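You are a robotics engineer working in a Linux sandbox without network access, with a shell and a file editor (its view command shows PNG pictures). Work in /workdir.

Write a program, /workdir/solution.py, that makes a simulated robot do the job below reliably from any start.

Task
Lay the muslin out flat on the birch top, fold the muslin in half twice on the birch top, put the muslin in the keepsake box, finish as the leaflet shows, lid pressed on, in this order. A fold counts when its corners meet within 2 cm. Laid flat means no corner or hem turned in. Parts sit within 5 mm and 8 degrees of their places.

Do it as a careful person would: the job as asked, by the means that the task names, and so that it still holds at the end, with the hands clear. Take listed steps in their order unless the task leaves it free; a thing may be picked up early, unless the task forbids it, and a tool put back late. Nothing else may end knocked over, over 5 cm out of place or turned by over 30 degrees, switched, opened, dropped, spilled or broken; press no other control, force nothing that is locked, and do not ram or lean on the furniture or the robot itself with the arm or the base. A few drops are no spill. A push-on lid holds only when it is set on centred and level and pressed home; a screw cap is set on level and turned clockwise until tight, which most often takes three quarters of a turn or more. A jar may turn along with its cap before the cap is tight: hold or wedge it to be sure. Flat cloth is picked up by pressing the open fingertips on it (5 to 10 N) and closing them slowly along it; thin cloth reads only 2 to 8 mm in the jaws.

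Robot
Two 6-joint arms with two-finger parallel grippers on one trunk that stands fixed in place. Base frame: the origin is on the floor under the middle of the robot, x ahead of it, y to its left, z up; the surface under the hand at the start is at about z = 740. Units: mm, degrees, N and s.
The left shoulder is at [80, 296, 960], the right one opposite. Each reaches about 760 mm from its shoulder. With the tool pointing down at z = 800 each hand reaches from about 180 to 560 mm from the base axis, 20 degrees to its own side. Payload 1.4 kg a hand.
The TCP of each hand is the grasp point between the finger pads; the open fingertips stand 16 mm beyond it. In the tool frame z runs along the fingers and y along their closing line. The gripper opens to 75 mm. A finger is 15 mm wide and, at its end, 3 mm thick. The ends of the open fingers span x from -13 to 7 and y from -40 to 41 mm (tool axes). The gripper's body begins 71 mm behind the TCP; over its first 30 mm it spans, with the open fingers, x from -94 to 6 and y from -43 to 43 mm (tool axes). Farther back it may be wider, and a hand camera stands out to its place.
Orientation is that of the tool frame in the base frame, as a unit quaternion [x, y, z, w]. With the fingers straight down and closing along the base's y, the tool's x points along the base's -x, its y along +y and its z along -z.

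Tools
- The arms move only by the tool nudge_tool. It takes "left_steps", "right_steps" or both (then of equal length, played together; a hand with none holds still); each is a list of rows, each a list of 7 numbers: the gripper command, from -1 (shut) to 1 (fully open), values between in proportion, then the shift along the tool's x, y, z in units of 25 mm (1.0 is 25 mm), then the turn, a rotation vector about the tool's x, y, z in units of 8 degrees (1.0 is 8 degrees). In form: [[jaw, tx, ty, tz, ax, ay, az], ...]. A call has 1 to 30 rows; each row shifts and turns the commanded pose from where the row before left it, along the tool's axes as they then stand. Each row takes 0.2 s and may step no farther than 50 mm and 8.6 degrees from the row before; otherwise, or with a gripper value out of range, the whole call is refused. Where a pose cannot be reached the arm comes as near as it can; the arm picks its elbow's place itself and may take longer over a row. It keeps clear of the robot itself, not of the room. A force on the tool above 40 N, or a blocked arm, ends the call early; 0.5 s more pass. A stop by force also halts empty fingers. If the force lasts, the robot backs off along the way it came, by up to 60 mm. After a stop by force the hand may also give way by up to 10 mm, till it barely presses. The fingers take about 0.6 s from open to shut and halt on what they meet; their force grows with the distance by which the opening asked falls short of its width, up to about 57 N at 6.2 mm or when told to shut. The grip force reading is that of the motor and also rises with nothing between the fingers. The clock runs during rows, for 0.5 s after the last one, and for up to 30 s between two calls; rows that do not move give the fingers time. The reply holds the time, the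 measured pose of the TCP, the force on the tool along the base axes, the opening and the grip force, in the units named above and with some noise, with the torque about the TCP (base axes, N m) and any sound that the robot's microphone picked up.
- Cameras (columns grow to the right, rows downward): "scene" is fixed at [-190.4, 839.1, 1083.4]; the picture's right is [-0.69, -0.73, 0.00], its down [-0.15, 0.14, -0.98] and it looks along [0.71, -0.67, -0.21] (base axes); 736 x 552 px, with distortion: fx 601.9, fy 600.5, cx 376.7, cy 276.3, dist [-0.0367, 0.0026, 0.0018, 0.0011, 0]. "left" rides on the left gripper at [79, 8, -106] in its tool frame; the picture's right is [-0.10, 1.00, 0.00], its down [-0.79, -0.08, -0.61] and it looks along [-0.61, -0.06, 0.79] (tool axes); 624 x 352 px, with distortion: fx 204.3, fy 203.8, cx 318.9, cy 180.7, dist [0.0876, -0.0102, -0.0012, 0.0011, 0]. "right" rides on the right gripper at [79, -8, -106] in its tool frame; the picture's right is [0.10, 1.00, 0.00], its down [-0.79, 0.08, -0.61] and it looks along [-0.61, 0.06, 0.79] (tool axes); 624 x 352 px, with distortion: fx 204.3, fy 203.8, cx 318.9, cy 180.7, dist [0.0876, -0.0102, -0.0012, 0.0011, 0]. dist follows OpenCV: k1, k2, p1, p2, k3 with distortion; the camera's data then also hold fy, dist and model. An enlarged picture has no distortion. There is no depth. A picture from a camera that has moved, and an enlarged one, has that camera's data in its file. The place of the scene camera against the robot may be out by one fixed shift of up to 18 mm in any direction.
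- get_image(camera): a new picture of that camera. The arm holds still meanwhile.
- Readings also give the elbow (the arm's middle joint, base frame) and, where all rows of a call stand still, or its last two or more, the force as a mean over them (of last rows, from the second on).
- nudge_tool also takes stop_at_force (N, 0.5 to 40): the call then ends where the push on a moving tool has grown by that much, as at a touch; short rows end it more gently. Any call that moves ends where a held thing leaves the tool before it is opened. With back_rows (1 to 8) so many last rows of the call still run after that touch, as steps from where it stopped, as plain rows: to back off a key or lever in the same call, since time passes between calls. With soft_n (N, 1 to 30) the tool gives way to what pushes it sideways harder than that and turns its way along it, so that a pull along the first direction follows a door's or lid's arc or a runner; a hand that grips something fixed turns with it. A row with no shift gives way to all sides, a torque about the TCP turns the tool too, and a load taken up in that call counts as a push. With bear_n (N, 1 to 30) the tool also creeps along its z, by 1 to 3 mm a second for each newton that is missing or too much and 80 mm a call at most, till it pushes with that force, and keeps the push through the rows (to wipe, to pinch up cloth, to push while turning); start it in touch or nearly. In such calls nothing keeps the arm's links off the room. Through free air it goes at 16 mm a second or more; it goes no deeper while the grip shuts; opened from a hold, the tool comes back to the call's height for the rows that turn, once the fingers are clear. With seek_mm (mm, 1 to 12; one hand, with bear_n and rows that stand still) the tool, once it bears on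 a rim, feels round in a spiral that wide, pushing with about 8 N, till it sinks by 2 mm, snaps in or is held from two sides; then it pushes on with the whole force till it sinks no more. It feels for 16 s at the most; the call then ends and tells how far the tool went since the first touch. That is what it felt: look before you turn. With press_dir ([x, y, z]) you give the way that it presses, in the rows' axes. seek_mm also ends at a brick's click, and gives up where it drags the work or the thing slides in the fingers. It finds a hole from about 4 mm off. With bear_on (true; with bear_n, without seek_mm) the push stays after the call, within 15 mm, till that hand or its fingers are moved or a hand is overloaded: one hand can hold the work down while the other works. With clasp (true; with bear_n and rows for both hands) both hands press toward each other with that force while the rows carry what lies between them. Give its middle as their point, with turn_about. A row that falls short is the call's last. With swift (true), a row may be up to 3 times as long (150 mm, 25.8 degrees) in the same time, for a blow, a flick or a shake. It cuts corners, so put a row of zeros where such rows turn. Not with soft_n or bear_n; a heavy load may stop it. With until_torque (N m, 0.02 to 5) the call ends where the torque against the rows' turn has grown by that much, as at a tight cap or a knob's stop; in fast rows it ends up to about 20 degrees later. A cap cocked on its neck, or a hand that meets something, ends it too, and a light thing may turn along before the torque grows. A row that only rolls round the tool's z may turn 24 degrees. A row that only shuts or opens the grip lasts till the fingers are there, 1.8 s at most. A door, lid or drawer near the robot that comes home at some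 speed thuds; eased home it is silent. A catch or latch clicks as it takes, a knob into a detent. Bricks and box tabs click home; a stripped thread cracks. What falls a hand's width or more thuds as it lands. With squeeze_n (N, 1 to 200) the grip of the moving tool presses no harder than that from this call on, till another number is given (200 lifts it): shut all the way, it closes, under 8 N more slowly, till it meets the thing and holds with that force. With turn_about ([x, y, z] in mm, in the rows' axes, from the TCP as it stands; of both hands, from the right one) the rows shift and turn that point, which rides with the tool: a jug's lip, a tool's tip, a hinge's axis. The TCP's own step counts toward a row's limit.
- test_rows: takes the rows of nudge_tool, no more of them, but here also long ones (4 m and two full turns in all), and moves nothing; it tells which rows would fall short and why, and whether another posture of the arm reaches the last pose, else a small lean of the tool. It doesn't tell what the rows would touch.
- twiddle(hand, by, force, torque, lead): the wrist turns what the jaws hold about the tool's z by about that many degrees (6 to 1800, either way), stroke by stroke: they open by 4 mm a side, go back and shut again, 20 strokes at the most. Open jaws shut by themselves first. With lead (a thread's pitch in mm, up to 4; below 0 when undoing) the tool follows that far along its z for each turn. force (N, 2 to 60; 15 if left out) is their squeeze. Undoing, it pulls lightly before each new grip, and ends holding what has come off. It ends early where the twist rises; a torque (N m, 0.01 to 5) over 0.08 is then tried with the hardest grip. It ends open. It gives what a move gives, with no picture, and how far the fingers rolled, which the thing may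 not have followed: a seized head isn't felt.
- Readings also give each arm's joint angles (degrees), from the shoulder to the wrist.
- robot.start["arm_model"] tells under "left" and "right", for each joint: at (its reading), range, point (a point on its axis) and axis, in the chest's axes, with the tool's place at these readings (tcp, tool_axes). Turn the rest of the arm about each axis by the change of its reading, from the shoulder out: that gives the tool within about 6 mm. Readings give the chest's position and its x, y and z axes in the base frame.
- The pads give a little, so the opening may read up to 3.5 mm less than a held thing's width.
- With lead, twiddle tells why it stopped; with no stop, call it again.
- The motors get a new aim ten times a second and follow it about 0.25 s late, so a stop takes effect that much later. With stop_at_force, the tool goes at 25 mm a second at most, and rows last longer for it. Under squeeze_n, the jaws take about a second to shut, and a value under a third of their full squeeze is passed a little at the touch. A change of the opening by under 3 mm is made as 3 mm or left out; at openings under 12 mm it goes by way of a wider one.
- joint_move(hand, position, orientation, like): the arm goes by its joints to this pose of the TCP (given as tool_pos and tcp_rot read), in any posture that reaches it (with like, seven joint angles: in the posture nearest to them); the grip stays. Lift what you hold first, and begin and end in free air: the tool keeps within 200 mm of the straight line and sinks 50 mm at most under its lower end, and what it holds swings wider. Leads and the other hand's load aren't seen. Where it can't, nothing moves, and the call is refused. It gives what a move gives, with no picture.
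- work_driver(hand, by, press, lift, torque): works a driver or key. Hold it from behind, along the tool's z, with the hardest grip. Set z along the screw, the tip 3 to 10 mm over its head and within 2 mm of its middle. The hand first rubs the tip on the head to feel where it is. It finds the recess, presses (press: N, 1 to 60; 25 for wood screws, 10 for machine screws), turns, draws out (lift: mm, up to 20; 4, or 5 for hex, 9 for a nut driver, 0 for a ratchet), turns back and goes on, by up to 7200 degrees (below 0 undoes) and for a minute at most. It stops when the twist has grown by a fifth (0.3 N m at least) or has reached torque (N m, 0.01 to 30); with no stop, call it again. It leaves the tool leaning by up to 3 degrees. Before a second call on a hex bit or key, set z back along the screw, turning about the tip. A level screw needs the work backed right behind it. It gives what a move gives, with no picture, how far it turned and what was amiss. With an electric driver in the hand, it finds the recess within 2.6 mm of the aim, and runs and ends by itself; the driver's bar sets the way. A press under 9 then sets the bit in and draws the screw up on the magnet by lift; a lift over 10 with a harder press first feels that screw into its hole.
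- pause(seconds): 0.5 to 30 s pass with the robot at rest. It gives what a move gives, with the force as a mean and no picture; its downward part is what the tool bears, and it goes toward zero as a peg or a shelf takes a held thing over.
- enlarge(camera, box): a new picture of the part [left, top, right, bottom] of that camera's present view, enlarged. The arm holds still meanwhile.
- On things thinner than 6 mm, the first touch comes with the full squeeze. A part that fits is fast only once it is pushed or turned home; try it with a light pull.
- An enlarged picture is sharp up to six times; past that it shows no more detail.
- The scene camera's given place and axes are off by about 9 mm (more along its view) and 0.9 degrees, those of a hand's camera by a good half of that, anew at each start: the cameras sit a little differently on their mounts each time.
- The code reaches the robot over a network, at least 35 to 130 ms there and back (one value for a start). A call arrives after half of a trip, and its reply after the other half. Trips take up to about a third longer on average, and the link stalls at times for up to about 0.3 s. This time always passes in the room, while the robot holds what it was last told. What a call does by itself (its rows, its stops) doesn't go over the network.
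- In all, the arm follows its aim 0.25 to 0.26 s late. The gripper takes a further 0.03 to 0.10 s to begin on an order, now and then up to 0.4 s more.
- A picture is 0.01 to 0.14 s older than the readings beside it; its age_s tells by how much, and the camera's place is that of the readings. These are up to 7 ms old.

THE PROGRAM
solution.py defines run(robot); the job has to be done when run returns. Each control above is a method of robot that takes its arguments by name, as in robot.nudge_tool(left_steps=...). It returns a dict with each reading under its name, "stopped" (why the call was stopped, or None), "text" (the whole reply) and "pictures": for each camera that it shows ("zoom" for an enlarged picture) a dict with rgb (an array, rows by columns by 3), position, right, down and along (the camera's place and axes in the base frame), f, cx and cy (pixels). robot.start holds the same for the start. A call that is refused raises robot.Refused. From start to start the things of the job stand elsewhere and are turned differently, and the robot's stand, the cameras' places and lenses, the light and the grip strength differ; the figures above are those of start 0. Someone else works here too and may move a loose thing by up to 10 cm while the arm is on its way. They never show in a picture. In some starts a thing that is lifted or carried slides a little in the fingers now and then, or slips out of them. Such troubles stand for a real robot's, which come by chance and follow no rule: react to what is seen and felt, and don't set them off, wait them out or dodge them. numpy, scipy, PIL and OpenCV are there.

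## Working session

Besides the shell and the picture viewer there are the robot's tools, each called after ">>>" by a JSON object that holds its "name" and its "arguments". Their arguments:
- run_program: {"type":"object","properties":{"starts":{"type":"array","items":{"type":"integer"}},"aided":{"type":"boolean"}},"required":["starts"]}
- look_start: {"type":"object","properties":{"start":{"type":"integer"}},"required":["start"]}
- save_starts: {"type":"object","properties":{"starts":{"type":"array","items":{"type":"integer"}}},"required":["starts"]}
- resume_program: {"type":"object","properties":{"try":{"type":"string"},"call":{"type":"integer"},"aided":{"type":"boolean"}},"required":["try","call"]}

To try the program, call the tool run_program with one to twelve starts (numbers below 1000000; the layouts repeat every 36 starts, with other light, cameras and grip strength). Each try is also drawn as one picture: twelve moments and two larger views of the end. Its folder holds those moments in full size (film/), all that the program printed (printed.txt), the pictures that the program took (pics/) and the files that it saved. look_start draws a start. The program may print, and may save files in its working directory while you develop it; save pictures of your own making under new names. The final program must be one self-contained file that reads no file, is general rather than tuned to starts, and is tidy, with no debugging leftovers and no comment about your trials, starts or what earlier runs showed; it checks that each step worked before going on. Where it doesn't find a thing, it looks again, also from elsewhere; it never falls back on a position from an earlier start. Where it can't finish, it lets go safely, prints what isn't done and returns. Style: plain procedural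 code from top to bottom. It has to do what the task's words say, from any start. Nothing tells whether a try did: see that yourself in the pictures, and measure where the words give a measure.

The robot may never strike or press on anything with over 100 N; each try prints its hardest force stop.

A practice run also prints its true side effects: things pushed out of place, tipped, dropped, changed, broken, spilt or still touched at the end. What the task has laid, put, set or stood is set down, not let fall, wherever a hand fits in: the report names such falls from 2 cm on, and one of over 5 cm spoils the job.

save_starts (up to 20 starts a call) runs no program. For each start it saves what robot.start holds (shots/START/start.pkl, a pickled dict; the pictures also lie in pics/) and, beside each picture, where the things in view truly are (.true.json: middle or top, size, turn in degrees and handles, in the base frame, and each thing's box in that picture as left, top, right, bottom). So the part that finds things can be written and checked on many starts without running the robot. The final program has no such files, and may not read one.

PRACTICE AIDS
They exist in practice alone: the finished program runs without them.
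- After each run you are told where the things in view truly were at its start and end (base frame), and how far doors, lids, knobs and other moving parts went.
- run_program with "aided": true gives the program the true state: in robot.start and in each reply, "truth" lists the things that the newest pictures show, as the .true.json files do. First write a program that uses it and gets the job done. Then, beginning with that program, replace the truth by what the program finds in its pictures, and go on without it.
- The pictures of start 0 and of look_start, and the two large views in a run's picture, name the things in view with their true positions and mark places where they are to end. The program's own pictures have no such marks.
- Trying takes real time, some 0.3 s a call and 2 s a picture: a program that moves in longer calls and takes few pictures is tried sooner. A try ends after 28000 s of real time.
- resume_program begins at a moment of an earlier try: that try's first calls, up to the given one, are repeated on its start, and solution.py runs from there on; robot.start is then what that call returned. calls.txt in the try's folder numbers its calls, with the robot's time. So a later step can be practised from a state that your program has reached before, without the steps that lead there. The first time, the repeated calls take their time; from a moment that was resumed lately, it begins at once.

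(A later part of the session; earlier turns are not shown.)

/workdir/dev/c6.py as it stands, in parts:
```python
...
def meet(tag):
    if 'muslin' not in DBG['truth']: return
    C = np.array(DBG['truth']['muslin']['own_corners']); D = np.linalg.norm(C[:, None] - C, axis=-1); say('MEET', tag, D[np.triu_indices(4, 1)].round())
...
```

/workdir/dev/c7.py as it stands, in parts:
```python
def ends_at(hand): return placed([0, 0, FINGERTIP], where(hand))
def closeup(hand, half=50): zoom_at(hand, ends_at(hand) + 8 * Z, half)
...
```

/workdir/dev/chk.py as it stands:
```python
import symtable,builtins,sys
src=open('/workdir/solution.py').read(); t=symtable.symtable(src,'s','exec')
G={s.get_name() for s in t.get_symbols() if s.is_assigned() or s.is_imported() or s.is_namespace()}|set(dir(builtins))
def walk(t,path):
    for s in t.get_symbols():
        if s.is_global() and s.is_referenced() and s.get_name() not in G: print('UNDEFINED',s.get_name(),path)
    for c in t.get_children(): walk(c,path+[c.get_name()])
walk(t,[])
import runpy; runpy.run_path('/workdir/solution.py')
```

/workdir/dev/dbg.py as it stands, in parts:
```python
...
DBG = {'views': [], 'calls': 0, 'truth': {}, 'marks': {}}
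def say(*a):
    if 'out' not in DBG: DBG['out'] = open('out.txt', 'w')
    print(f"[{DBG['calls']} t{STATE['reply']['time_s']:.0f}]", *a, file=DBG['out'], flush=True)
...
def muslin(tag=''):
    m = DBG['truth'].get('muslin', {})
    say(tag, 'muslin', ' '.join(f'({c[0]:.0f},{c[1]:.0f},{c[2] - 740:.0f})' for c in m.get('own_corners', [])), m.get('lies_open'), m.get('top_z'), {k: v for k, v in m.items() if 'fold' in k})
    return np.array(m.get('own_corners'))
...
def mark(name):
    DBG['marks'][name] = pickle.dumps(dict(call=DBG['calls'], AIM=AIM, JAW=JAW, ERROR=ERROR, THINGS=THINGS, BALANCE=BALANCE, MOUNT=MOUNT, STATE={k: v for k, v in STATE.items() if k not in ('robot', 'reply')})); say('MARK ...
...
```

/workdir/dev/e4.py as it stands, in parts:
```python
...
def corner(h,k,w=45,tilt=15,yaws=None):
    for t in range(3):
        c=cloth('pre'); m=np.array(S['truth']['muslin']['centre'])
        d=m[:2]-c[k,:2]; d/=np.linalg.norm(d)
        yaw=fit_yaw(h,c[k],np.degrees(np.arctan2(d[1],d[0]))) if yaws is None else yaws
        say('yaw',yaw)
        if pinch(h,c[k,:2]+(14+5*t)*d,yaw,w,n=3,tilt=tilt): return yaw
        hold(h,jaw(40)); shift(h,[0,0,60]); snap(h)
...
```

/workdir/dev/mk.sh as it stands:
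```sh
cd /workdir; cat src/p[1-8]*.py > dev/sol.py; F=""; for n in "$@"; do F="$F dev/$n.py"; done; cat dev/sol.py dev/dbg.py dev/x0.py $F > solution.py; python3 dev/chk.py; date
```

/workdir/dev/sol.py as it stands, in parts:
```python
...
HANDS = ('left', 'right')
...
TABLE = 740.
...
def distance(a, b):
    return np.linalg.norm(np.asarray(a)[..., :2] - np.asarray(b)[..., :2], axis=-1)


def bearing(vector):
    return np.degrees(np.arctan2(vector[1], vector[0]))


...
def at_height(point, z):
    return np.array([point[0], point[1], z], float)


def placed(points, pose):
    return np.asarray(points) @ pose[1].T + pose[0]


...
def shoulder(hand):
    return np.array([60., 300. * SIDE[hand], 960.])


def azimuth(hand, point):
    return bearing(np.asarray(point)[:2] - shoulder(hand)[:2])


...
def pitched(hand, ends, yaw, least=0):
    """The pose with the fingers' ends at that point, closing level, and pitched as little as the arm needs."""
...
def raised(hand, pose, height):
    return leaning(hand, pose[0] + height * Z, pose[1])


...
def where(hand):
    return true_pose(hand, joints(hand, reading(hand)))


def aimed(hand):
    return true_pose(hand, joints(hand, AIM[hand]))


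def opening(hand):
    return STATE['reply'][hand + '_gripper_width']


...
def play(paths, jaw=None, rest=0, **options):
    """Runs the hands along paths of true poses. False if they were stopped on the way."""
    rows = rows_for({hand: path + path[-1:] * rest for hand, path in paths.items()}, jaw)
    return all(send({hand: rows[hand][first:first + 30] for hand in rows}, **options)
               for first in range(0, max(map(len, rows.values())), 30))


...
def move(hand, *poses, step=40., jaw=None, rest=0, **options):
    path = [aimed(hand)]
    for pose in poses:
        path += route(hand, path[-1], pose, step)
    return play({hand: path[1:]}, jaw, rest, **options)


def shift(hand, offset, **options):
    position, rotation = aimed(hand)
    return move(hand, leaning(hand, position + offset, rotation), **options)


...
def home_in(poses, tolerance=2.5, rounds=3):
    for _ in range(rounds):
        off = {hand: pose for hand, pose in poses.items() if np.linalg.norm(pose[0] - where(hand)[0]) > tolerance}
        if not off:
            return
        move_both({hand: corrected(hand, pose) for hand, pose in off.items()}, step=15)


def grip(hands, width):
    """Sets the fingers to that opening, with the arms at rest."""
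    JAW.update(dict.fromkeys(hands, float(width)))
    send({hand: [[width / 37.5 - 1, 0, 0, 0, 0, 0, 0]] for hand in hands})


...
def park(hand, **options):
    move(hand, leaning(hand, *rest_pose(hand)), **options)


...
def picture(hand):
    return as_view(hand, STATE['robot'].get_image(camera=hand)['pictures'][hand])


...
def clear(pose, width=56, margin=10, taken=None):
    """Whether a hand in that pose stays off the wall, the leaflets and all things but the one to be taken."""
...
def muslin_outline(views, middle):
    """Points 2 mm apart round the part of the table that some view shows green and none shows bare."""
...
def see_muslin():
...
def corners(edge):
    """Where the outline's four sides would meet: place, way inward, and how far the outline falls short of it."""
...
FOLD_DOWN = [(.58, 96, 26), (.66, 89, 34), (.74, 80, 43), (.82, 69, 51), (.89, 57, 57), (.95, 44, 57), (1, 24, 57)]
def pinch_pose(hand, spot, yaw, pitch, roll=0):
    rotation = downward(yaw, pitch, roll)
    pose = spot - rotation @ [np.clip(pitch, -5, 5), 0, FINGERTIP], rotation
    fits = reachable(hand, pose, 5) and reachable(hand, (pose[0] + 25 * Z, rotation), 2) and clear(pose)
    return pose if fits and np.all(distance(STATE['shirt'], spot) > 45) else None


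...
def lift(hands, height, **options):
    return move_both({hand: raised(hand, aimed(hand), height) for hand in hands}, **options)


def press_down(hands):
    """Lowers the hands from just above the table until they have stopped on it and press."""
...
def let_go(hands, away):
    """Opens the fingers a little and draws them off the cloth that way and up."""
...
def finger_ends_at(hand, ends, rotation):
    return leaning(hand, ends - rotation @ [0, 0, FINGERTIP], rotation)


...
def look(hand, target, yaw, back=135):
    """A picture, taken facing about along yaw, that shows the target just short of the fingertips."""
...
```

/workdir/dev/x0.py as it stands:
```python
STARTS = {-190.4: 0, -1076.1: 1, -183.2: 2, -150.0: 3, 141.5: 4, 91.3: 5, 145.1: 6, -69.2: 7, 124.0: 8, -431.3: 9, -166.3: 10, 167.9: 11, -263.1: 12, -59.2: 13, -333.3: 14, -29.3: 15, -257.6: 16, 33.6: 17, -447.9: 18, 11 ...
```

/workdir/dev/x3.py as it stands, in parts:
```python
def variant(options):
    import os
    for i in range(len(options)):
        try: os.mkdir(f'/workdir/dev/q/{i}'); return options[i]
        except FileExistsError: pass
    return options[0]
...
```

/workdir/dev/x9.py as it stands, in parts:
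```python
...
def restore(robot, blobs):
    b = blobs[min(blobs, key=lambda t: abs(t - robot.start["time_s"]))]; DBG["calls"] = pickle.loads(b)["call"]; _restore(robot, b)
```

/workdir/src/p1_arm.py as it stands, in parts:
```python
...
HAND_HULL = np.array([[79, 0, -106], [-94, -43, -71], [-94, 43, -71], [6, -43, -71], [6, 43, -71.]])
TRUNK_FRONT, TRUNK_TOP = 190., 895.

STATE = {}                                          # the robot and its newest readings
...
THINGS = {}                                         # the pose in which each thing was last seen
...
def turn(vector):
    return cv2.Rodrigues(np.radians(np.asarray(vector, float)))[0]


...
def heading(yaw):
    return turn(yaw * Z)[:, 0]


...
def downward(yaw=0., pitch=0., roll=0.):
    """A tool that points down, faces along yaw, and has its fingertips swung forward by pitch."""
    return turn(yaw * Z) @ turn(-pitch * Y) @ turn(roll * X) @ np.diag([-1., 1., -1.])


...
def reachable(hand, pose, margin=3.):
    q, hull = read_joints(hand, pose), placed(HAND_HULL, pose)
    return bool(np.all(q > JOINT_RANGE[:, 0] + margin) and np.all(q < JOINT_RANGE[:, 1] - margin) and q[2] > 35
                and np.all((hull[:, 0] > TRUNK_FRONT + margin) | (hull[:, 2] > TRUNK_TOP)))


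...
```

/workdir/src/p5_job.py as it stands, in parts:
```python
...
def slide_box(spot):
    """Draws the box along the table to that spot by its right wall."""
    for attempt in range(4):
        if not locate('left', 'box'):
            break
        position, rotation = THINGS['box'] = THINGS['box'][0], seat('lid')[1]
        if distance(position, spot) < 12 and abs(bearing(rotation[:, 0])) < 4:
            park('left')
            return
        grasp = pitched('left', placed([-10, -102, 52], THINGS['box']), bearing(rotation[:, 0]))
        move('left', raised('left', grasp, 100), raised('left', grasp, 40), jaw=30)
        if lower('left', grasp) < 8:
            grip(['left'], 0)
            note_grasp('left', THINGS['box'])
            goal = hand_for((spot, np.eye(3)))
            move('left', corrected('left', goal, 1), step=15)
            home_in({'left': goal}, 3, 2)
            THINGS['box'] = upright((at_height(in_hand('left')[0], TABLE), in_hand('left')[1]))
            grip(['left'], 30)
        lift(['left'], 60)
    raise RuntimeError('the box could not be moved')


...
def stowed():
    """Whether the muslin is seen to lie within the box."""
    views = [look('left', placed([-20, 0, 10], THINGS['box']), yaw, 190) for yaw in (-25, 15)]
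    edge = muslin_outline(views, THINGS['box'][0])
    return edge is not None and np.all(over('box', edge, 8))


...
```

```bash
cd /workdir; python3 - <<'E'
s=open('src/p1_arm.py').read()
s=s.replace("TRUNK_FRONT, TRUNK_TOP = 190., 895.","TRUNK_FRONT, TRUNK_TOP, TRUNK_SIDE = 190., 895., 505.")
s=s.replace("(hull[:, 2] > TRUNK_TOP)))","(hull[:, 2] > TRUNK_TOP) | (abs(hull[:, 1]) > TRUNK_SIDE)))")
open('src/p1_arm.py','w').write(s)
E
bash dev/mk.sh x1 x3 c5 c6 c7 e60; cd dev; cat > t61.py <<'E'
from off import *
for home in ((375,315),(325,315),(275,315),(375,215)):
  print('home',home); STATE['home']=(np.array([*home,740.]),np.eye(3)); THINGS['box']=(STATE['home'][0]+[160,250,0],np.eye(3))
  B=lambda a,o,z: np.array([home[0]-145,home[1]+165,z+740.])+a*heading(30)+o*heading(120)
  for yaw in (30,20,10):
   for along in (75,95):
    ok=[]
    for psi in (-10,0,10,20,30):
     for g in (45,60):
      for f in (45,57):
        good=True
        for o,z,lean in ((0,0,-g),(40,20,-g),(-30,70,-38),(-115,100,17),(-200,60,f-2),(-230,22,f)):
            R=turn(lean*heading(yaw))@downward(yaw,psi); p=(B(along,10,z)+o*heading(yaw+90)-R@[0,0,16],R)
            good&=reachable('left',p,3) and clear(p,50 if o>=0 else 0,5)
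        if good: ok.append((psi,g,f))
    far=B(along,30,0)+68*heading(yaw); c=THINGS['box'][0]-[104,104,0]
    print(yaw,along,round((c-far)@heading(yaw)),ok)
E
python3 t61.py
```

```text
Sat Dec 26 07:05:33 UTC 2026
home (375, 315)
30 75 22 [(0, 45, 45), (10, 45, 45), (10, 60, 45)]
30 95 2 [(10, 45, 45), (20, 45, 45), (20, 45, 57), (20, 60, 45), (20, 60, 57)]
20 75 46 [(10, 45, 45), (10, 45, 57), (20, 45, 45), (20, 45, 57), (20, 60, 45), (20, 60, 57)]
20 95 26 [(10, 45, 45), (10, 45, 57), (20, 45, 45), (20, 45, 57)]
10 75 66 [(10, 45, 45), (10, 45, 57), (20, 45, 45), (20, 45, 57), (30, 45, 45), (30, 45, 57)]
10 95 48 [(20, 45, 45), (20, 45, 57), (30, 45, 45), (30, 45, 57)]
home (325, 315)
30 75 22 [(0, 45, 45), (10, 45, 45), (10, 45, 57)]
30 95 2 [(0, 45, 45), (10, 45, 45), (10, 45, 57)]
20 75 46 [(0, 45, 45), (0, 45, 57), (10, 45, 45), (10, 45, 57), (20, 45, 45), (20, 45, 57)]
20 95 26 [(10, 45, 45), (10, 45, 57), (20, 45, 45), (20, 45, 57)]
10 75 66 []
10 95 48 [(10, 45, 45), (10, 45, 57)]
home (275, 315)
30 75 22 [(-10, 45, 45), (-10, 45, 57), (0, 45, 45), (0, 45, 57), (10, 45, 45), (10, 45, 57)]
30 95 2 [(0, 45, 45), (0, 45, 57), (10, 45, 45), (10, 45, 57)]
20 75 46 [(0, 45, 45), (0, 45, 57), (10, 45, 57)]
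20 95 26 [(0, 45, 45), (0, 45, 57), (10, 45, 45), (10, 45, 57)]
10 75 66 []
10 95 48 []
home (375, 215)
30 75 22 []
30 95 2 []
20 75 46 []
20 95 26 []
10 75 66 [(-10, 45, 45), (0, 45, 45)]
10 95 48 [(-10, 45, 45), (0, 45, 45), (10, 45, 45), (10, 45, 57), (10, 60, 45), (10, 60, 57)]
```

```bash
cd /workdir; cat > dev/e61.py <<'E'
def brink(along, out=0.):
    return STATE['home'][0] + [-145, 165, 0] + along * heading(30) + out * heading(120)
def watch_muslin(spot):
    views = [look('left', spot, azimuth('left', spot) / 2 + splay, 190) for splay in (-45, 15)]
    edge = muslin_outline(views, spot); muslin('watch'); meet('watch'); return edge
def frame(edge):
    found = {key: corner[0] for key, corner in corners(edge).items()}
    left, right = ((found[-1, hand] + found[1, hand]) / 2 for hand in HANDS)
    return (left + right) / 2, bearing(left - right) - 90, distance(left, right)
def drag_muslin(middle, yaw, goal, spin):
    for side in (-90, 0, 90):
        first, last = pinch_pose('left', middle, yaw + side, 8), pinch_pose('left', goal, yaw + side + spin, 8)
        if first and last: break
    else: raise RuntimeError('no drag')
    near = first[0] + 14 * Z, first[1]
    move('left', raised('left', first, 80), near, jaw=75); home_in({'left': near}, 2)
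    press_down(['left']); shift('left', 8 * Z); aim = aimed('left')
    move('left', (aim[0] + last[0] - first[0], turn(spin * Z) @ aim[1]), step=3, rest=1); say('   dragged', side, where('left')[0] - last[0])
    lift(['left'], 80, step=20)
def overhang(edge, hem, yaw, spin=0):
    for _ in range(3):
        middle, now, length = frame(edge); goal = hem - (136 if spin else length) / 2 * heading(yaw + 90)
        say('   off', (middle - goal) @ turn(yaw * Z), round(now - yaw, 1), round(length))
        if not spin and distance(middle, goal) < 10 and abs(now - yaw) < 5: break
        drag_muslin(middle, now, goal, yaw - now + spin); spin = 0
        edge = watch_muslin(goal)
    return edge
def tipped(ends, yaw, lean):
    return finger_ends_at('left', ends, turn(lean * heading(yaw)) @ downward(yaw, STATE['psi']))
def take_overhang(hem, yaw):
    out = heading(yaw + 90); ends = hem - STATE['lap'] * out; g = -STATE['g']
    move('left', tipped(ends + 40 * out + 100 * Z, yaw, g / 2), tipped(ends + 42 * out + 5 * Z, yaw, g), jaw=56, step=25)
    move('left', tipped(ends, yaw, g), step=10); home_in({'left': tipped(ends, yaw, g)}, 1.5); closeup('left', 130)
    grip(['left'], 0); closeup('left', 130); say('   took', opening('left'), (ends_at('left') - hem) @ turn(yaw * Z)); muslin('took')
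def right_end(edge, axes):
    local = edge @ axes
    end = local[local[:, 1] < local[:, 1].min() + 50]
    far = np.percentile(end[:, 0], 90)
    return np.array([far, np.percentile(end[abs(end[:, 0] - far + 60) < 35, 1], 50), 0])
UP = [(.0, 15, -50), (.03, 32, -50), (.08, 50, -48), (.14, 65, -42), (.22, 79, -32), (.31, 90, -18), (.4, 97, -2), (.5, 100, 15)]
def fold_over(edge):
    found = corners(edge); _, yaw, length = frame(edge); axes = turn(yaw * Z)
    left, right = ((1 - STATE['part']) * found[-1, hand][0] + STATE['part'] * found[1, hand][0] for hand in HANDS)
    take_overhang(left, yaw)
    start = at_height(ends_at('left'), TABLE); lap = (left - start) @ axes[:, 1]
    arc = lambda goal, way: [tipped(start + part * (goal - start) + z * Z, yaw, lean) for part, z, lean in way]
    play({'left': arc(right + lap * axes[:, 1], UP)}, rest=2); muslin('mid')
    seen = muslin_outline([picture('left')], right); moved = right_end(seen, axes) - right_end(edge, axes); closeup('left', 300)
    goal = right + axes @ (moved + [STATE['ahead'], lap - STATE['extra'], 0]); say('   moved', moved, 'lap', round(lap))
    poses = arc(goal, FOLD_DOWN); play({'left': poses}); home_in({'left': poses[-1]}); muslin('down'); closeup('left', 200)
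    let_go(['left'], -axes[:, 1])
def stow2(edge):
    found = corners(edge); _, yaw, length = frame(edge); out = heading(yaw + 90)
    hem = .42 * found[-1, 'left'][0] + .58 * found[1, 'left'][0]
    take_overhang(hem, yaw); start = ends_at('left'); box = THINGS['box']
    way = [tipped(start - r * out + z * Z, yaw, lean) for r, z, lean in ((0, 20, -50), (15, 60, -42), (35, 110, -25), (45, 160, -10), (40, 215, 0))]
    play({'left': way}, rest=2); muslin('hung'); closeup('left', 300)
    move('left', *[tipped(placed([-10, y, z], box), 0, lean) for y, z, lean in ((20, 205, 10), (55, 170, 15), (50, 130, 15), (30, 105, 20), (0, 80, 25), (-35, 55, 25), (-45, 42, 25))], step=22); muslin('laid'); closeup('left', 300)
    grip(['left'], 30); lift(['left'], 110, step=30)
def main(robot):
    restore(robot, BLOB); v = variant(VARIANTS); say('variant', v); STATE.update(psi=15, g=50, lap=v[0], part=v[1], ahead=0, extra=0)
    park('right'); slide_box(STATE['home'][0] + [160, 245, 0])
    edge = overhang(see_muslin()[1], brink(80, 30), 22); mark('brink')
    fold_over(edge); DBG['meet'] = 'twice'; edge = watch_muslin(frame(edge)[0] - 60 * heading(112)); mark('twice')
    edge = overhang(edge, brink(80, 30), 22, 90); mark('brink2')
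    stow2(edge); stowed()
VARIANTS = [(18, .47)] * 4
E
python3 - <<'E'
s=open('/workdir/src/p5_job.py').read()
s=s.replace("""        grasp = pitched('left', placed([-10, -102, 52], THINGS['box']), bearing(rotation[:, 0]))
""","""        far = distance(shoulder('left'), spot) > 450
        grasp = pitched('left', placed([-10, -102, 52], THINGS['box']), bearing(rotation[:, 0]), 12 * far)
""")
open('/workdir/src/p5_job.py','w').write(s)
E
rm -rf dev/q; mkdir dev/q; chmod 777 dev/q; bash dev/mk.sh x1 x3 c5 c6 c7 x9 e61
```

```text
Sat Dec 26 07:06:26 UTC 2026
```

>>> {"name": "resume_program", "arguments": {"try": "075_start1", "call": 253, "aided": true}}

```text
start 1: the program ran to its end; ended at 367 s after 42 calls; force stops 0; side effects: none; picture: runs/115_start1/film.png
truly, at the start (base frame, mm): muslin middle [498.0, 35.0, 757.0], its own corners [[409.0, 68.0, 747.0], [444.0, -17.0, 741.0], [557.0, -56.0, 743.0], [523.0, 100.0, 742.0]], 26% lying open; birch top top [536.0, -5.0, 740.0], turned -90.0 degrees; keepsake box inside top [375.0, 315.0, 744.0], turned -90.0 degrees; little tray middle [573.0, -213.0, 756.0], turned -110.0 degrees; tooth tin middle [591.0, -372.0, 758.0], turned -119.0 degrees; toy brick middle [407.0, -381.0, 758.0], turned 104.0 degrees; keepsake lid middle [345.0, -224.0, 769.0], turned -7.0 degrees; keepsake box middle [375.0, 315.0, 775.0], turned -90.0 degrees; lid board middle [435.0, -260.0, 743.0], turned -91.0 degrees
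truly, at the end (base frame, mm): muslin middle [369.0, 93.0, 743.0], its own corners [[434.0, 229.0, 741.0], [437.0, -42.0, 741.0], [430.0, -46.0, 743.0], [429.0, 230.0, 741.0]], 50% lying open; birch top top [536.0, -5.0, 740.0], turned -90.0 degrees; little tray middle [573.0, -213.0, 756.0], turned -110.0 degrees; tooth tin middle [591.0, -372.0, 758.0], turned -119.0 degrees; toy brick middle [407.0, -381.0, 758.0], turned 104.0 degrees; keepsake lid middle [313.0, -235.0, 769.0], turned 1.0 degrees; lid board middle [435.0, -260.0, 743.0], turned -91.0 degrees; keepsake box middle [540.0, 558.0, 775.0], turned -90.0 degrees; leaflet middle [749.0, 470.0, 873.0], turned -90.0 degrees
truly, parts that move: pink kit box left lid wing turns from 90 (shut) to 0 (open) degrees: 0 at the start, 0 to 0 on the way, 0 at the end; pink kit box lid flap turns from 90 (shut) to 0 (open) degrees: 0 at the start, 0 to 0 on the way, 0 at the end
EXC RuntimeError: the box could not be moved
```

```bash
cd /workdir; ls runs | tail -5; cat runs/115_start1/out.txt | tail -30; wc -l src/*.py dev/e61.py
```

```text
114_start4
114_start6
114_start8
114_start9
115_start1
[253 t315] variant (18, 0.47)
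[258 t323]   recognise box True 0.69 ([153, 137], [154, 140], -0.08) err [-2.6  4.3  0. ] yaw -0.6 tilt 0/0
[279 t346]   recognise box False 0.12 ([153, 137], [154, 140], -0.08) err [-3.4  4.6  0. ] yaw 0.1 tilt 0/0
[283 t352]   recognise box False 0.21 ([153, 137], [154, 140], -0.08) err [-3.4  4.6  0. ] yaw 0.1 tilt 0/0
[287 t357]   recognise box False 0.23 ([153, 137], [154, 140], -0.08) err [-3.4  4.6  0. ] yaw 0.1 tilt 0/0
[291 t362]   recognise box False 0.15 ([153, 137], [154, 140], -0.08) err [-3.4  4.6  0. ] yaw 0.1 tilt 0/0
[295 t366]   recognise box False 0.24 ([153, 137], [154, 140], -0.08) err [-3.4  4.6  0. ] yaw 0.1 tilt 0/0
[295 t366] Traceback (most recent call last):
  File "solution.py", line 1615, in run
    try: main(Proxy(robot))
         ~~~~^^^^^^^^^^^^^^
  File "solution.py", line 1745, in main
    park('right'); slide_box(STATE['home'][0] + [160, 245, 0])
                   ~~~~~~~~~^^^^^^^^^^^^^^^^^^^^^^^^^^^^^^^^^^
  File "solution.py", line 1493, in slide_box
    raise RuntimeError('the box could not be moved')
RuntimeError: the box could not be moved

[295 t366] end; real 36
  283 src/p1_arm.py
  285 src/p2_see.py
  516 src/p3_cloth.py
  383 src/p4_parts.py
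  103 src/p5_job.py
   67 dev/e61.py
 1637 total
```

```bash
cd /workdir; cat src/p1_arm.py
```

```text
"""Lay out and fold the muslin, pack the keepsake box as the leaflet shows, and press its lid on.

Lengths are in mm and angles in degrees, in the base frame. A pose is (position, rotation matrix).
"""
import cv2
import numpy as np
from scipy.ndimage import map_coordinates
from scipy.spatial.transform import Rotation

HANDS = ('left', 'right')
SIDE = {'left': 1, 'right': -1}
X, Y, Z = np.eye(3)
TABLE = 740.
FINGERTIP = 16.
JOINT_RANGE = np.array([[-140, 140], [-88, 118], [16, 175], [-88, 88], [-88, 88], [-118, 118.]])
HAND_HULL = np.array([[79, 0, -106], [-94, -43, -71], [-94, 43, -71], [6, -43, -71], [6, 43, -71.]])
TRUNK_FRONT, TRUNK_TOP, TRUNK_SIDE = 190., 895., 505.

STATE = {}                                          # the robot and its newest readings
AIM = {}                                            # each hand's commanded pose, as the motors read
JAW = {}                                            # each hand's commanded opening
ERROR = {hand: np.zeros(15) for hand in HANDS}      # joint offsets, camera shift and turn, shoulder shift
THINGS = {}                                         # the pose in which each thing was last seen


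# ---------------------------------------------------------------- geometry

def turn(vector):
    return cv2.Rodrigues(np.radians(np.asarray(vector, float)))[0]


def turn_vector(rotation):
    return Rotation.from_matrix(rotation).as_rotvec(degrees=True)


def unit(vector):
    return vector / np.linalg.norm(vector)


def distance(a, b):
    return np.linalg.norm(np.asarray(a)[..., :2] - np.asarray(b)[..., :2], axis=-1)


def bearing(vector):
    return np.degrees(np.arctan2(vector[1], vector[0]))


def heading(yaw):
    return turn(yaw * Z)[:, 0]


def wrap(angle, period=360):
    return (angle + period / 2) % period - period / 2


def at_height(point, z):
    return np.array([point[0], point[1], z], float)


def placed(points, pose):
    return np.asarray(points) @ pose[1].T + pose[0]


def downward(yaw=0., pitch=0., roll=0.):
    """A tool that points down, faces along yaw, and has its fingertips swung forward by pitch."""
    return turn(yaw * Z) @ turn(-pitch * Y) @ turn(roll * X) @ np.diag([-1., 1., -1.])


# ---------------------------------------------------------------- kinematics

def shoulder(hand):
    return np.array([60., 300. * SIDE[hand], 960.])


def azimuth(hand, point):
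    return bearing(np.asarray(point)[:2] - shoulder(hand)[:2])


def tool_pose(hand, q):
    rotation = turn(q[0] * Z)
    position = shoulder(hand) + rotation @ [20, 0, 0]
    for angle, link in zip(q[1:4], ([0, 0, 264.2], [-59.8, 0, 245], [0, 0, 73.8])):
        rotation = rotation @ turn(angle * Y)
        position = position + rotation @ link
    rotation = rotation @ turn(q[4] * X) @ turn(q[5] * Z)
    return position + rotation @ [44.1, 0, 166.6], rotation


def joints(hand, pose):
    """The joint angles for a pose; beyond the arm's length, those of the stretched arm."""
    position, rotation = pose
    wrist = position - rotation @ [44.1, 0, 166.6] - shoulder(hand)
    swing = bearing(wrist)
    local = turn(-swing * Z) @ rotation
    side = np.degrees(np.arcsin(-local[1, 2]))
    pitch = np.degrees(np.arctan2(local[0, 2], local[2, 2])) % 360
    roll = bearing((turn(-side * X) @ turn(-pitch * Y) @ local)[:, 0])
    out = np.hypot(*wrist[:2]) - 20 - 73.8 * np.sin(np.radians(pitch))
    up = wrist[2] - 73.8 * np.cos(np.radians(pitch))
    bend = np.arccos(np.clip((out ** 2 + up ** 2 - 264.2 ** 2 - 252.2 ** 2) / (2 * 264.2 * 252.2), -1, 1))
    upper = np.degrees(np.arctan2(out, up) - np.arctan2(252.2 * np.sin(bend), 264.2 + 252.2 * np.cos(bend)))
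    elbow = np.degrees(bend) + 13.72
    return np.array([swing, upper, elbow, pitch - upper - elbow, side, roll])


def slack(q, error):
    """How far the joints truly stand from their readings: fixed offsets and the elbow's sag."""
    return error[:6] + [0, 0, .55 * np.sin(np.radians(q[1] + q[2] - 14)), 0, 0, 0]


def true_pose(hand, q, error=None):
    error = ERROR[hand] if error is None else error
    position, rotation = tool_pose(hand, q + slack(q, error))
    return position + error[12:], rotation


def read_joints(hand, pose):
    q = joints(hand, (pose[0] - ERROR[hand][12:], pose[1]))
    return q - slack(q, ERROR[hand])


def reachable(hand, pose, margin=3.):
    q, hull = read_joints(hand, pose), placed(HAND_HULL, pose)
    return bool(np.all(q > JOINT_RANGE[:, 0] + margin) and np.all(q < JOINT_RANGE[:, 1] - margin) and q[2] > 35
                and np.all((hull[:, 0] > TRUNK_FRONT + margin) | (hull[:, 2] > TRUNK_TOP) | (abs(hull[:, 1]) > TRUNK_SIDE)))


def leaning(hand, position, rotation):
    """That pose, leant as little as the arm needs to reach it, and drawn toward its resting pose if that is not enough."""
    for part in np.arange(0, 1, .05):
        point, axes = between((np.asarray(position, float), rotation), rest_pose(hand), part)
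        for lean in sorted(range(-24, 70, 2), key=abs):
            pose = point, turn(lean * heading(azimuth(hand, point) - 90)) @ axes
            if reachable(hand, pose):
                return pose
    return rest_pose(hand)


def pitched(hand, ends, yaw, least=0):
    """The pose with the fingers' ends at that point, closing level, and pitched as little as the arm needs."""
    for pitch in range(least, 50, 2):
        rotation = downward(yaw, pitch)
        pose = ends - rotation @ [0, 0, FINGERTIP], rotation
        if reachable(hand, pose, 5) and reachable(hand, (pose[0] + 25 * Z, rotation), 2):
            return pose
    return None


def raised(hand, pose, height):
    return leaning(hand, pose[0] + height * Z, pose[1])


# ---------------------------------------------------------------- motion

def reading(hand):
    reply = STATE['reply']
    return np.array(reply[hand + '_tool_pos'], float), Rotation.from_quat(reply[hand + '_tcp_rot']).as_matrix()


def where(hand):
    return true_pose(hand, joints(hand, reading(hand)))


def aimed(hand):
    return true_pose(hand, joints(hand, AIM[hand]))


def opening(hand):
    return STATE['reply'][hand + '_gripper_width']


def step_count(a, b, step, spin=None):
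    angle = np.linalg.norm(turn_vector(a[1].T @ b[1]))
    return max(1, int(np.ceil(max(np.linalg.norm(b[0] - a[0]) / step, angle / (spin or min(7.5, step / 4 + 2))))))


def between(a, b, part):
    return a[0] + (b[0] - a[0]) * part, a[1] @ turn(turn_vector(a[1].T @ b[1]) * part)


def route(hand, a, b, step=40., count=None):
    """Poses along the straight line from a to b; by way of the joints where that is out of reach."""
    count = count or step_count(a, b, step)
    path = [between(a, b, (i + 1) / count) for i in range(count)]
    if all(reachable(hand, pose, .5) for pose in path[:-1]):
        return path
    first, last = read_joints(hand, a), read_joints(hand, b)
    while True:
        path = [true_pose(hand, first + (last - first) * (i + 1) / count) for i in range(count)]
        if all(step_count(u, v, step) == 1 for u, v in zip([a] + path, path)):
            return path
        count += 1


def rows_for(paths, jaw):
    """The rows that take the hands along their paths; long steps are split, and AIM and JAW follow."""
    rows = {hand: [] for hand in paths}
    JAW.update({} if jaw is None else dict.fromkeys(paths, float(jaw)))
    for i in range(max(len(path) for path in paths.values())):
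        legs = {hand: (AIM[hand], tool_pose(hand, read_joints(hand, path[min(i, len(path) - 1)])))
                for hand, path in paths.items()}
        count = max(step_count(*leg, 48, 8.3) for leg in legs.values())
        for hand, leg in legs.items():
            for part in np.arange(1, count + 1) / count:
                (position, rotation), AIM[hand] = AIM[hand], between(*leg, part)
                step = np.r_[rotation.T @ (AIM[hand][0] - position) / 25, turn_vector(rotation.T @ AIM[hand][1]) / 8]
                rows[hand].append([JAW[hand] / 37.5 - 1] + np.round(step, 6).tolist())
    return rows


def send(rows, **options):
    """Has the hands run their rows, and listens for the lid. False if they were stopped on the way."""
    reply = STATE['reply'] = STATE['robot'].nudge_tool(**{hand + '_steps': rows[hand] for hand in rows}, **options)
    STATE['snapped'] = 'pop' not in reply['text'] and ('snap' in reply['text'] or STATE.get('snapped'))
    if not reply['stopped'] and 'as far as' not in reply['text']:
        return True
    for hand in rows:
        AIM[hand] = reading(hand)
        if not reply['stopped']:
            renew_aim(hand)
    return False


def play(paths, jaw=None, rest=0, **options):
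    """Runs the hands along paths of true poses. False if they were stopped on the way."""
    rows = rows_for({hand: path + path[-1:] * rest for hand, path in paths.items()}, jaw)
    return all(send({hand: rows[hand][first:first + 30] for hand in rows}, **options)
               for first in range(0, max(map(len, rows.values())), 30))


def renew_aim(hand):
    """Gives the robot the hand's aim outright, after rows that it could not follow to their end."""
    try:
        STATE['reply'] = STATE['robot'].joint_move(hand=hand, position=AIM[hand][0].tolist(),
                                                   orientation=Rotation.from_matrix(AIM[hand][1]).as_quat().tolist())
    except STATE['robot'].Refused:
        pass


def move(hand, *poses, step=40., jaw=None, rest=0, **options):
    path = [aimed(hand)]
    for pose in poses:
        path += route(hand, path[-1], pose, step)
    return play({hand: path[1:]}, jaw, rest, **options)


def shift(hand, offset, **options):
    position, rotation = aimed(hand)
    return move(hand, leaning(hand, position + offset, rotation), **options)


def move_both(poses, step=40., jaw=None, rest=0, count=None, **options):
    count = count or max(step_count(aimed(hand), pose, step) for hand, pose in poses.items())
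    paths = {hand: route(hand, aimed(hand), pose, step, count) for hand, pose in poses.items()}
    return play(paths, jaw, rest, **options)


def corrected(hand, pose, gain=.85):
    """The hand's aim, moved on by what the hand still lacks of that pose."""
    (position, rotation), aim = where(hand), aimed(hand)
    return aim[0] + gain * (pose[0] - position), turn(gain * turn_vector(pose[1] @ rotation.T)) @ aim[1]


def home_in(poses, tolerance=2.5, rounds=3):
    for _ in range(rounds):
        off = {hand: pose for hand, pose in poses.items() if np.linalg.norm(pose[0] - where(hand)[0]) > tolerance}
        if not off:
            return
        move_both({hand: corrected(hand, pose) for hand, pose in off.items()}, step=15)


def grip(hands, width):
    """Sets the fingers to that opening, with the arms at rest."""
    JAW.update(dict.fromkeys(hands, float(width)))
    send({hand: [[width / 37.5 - 1, 0, 0, 0, 0, 0, 0]] for hand in hands})


def rest_pose(hand):
    return np.array([280., 300. * SIDE[hand], 980.]), downward()


def park(hand, **options):
    move(hand, leaning(hand, *rest_pose(hand)), **options)
```

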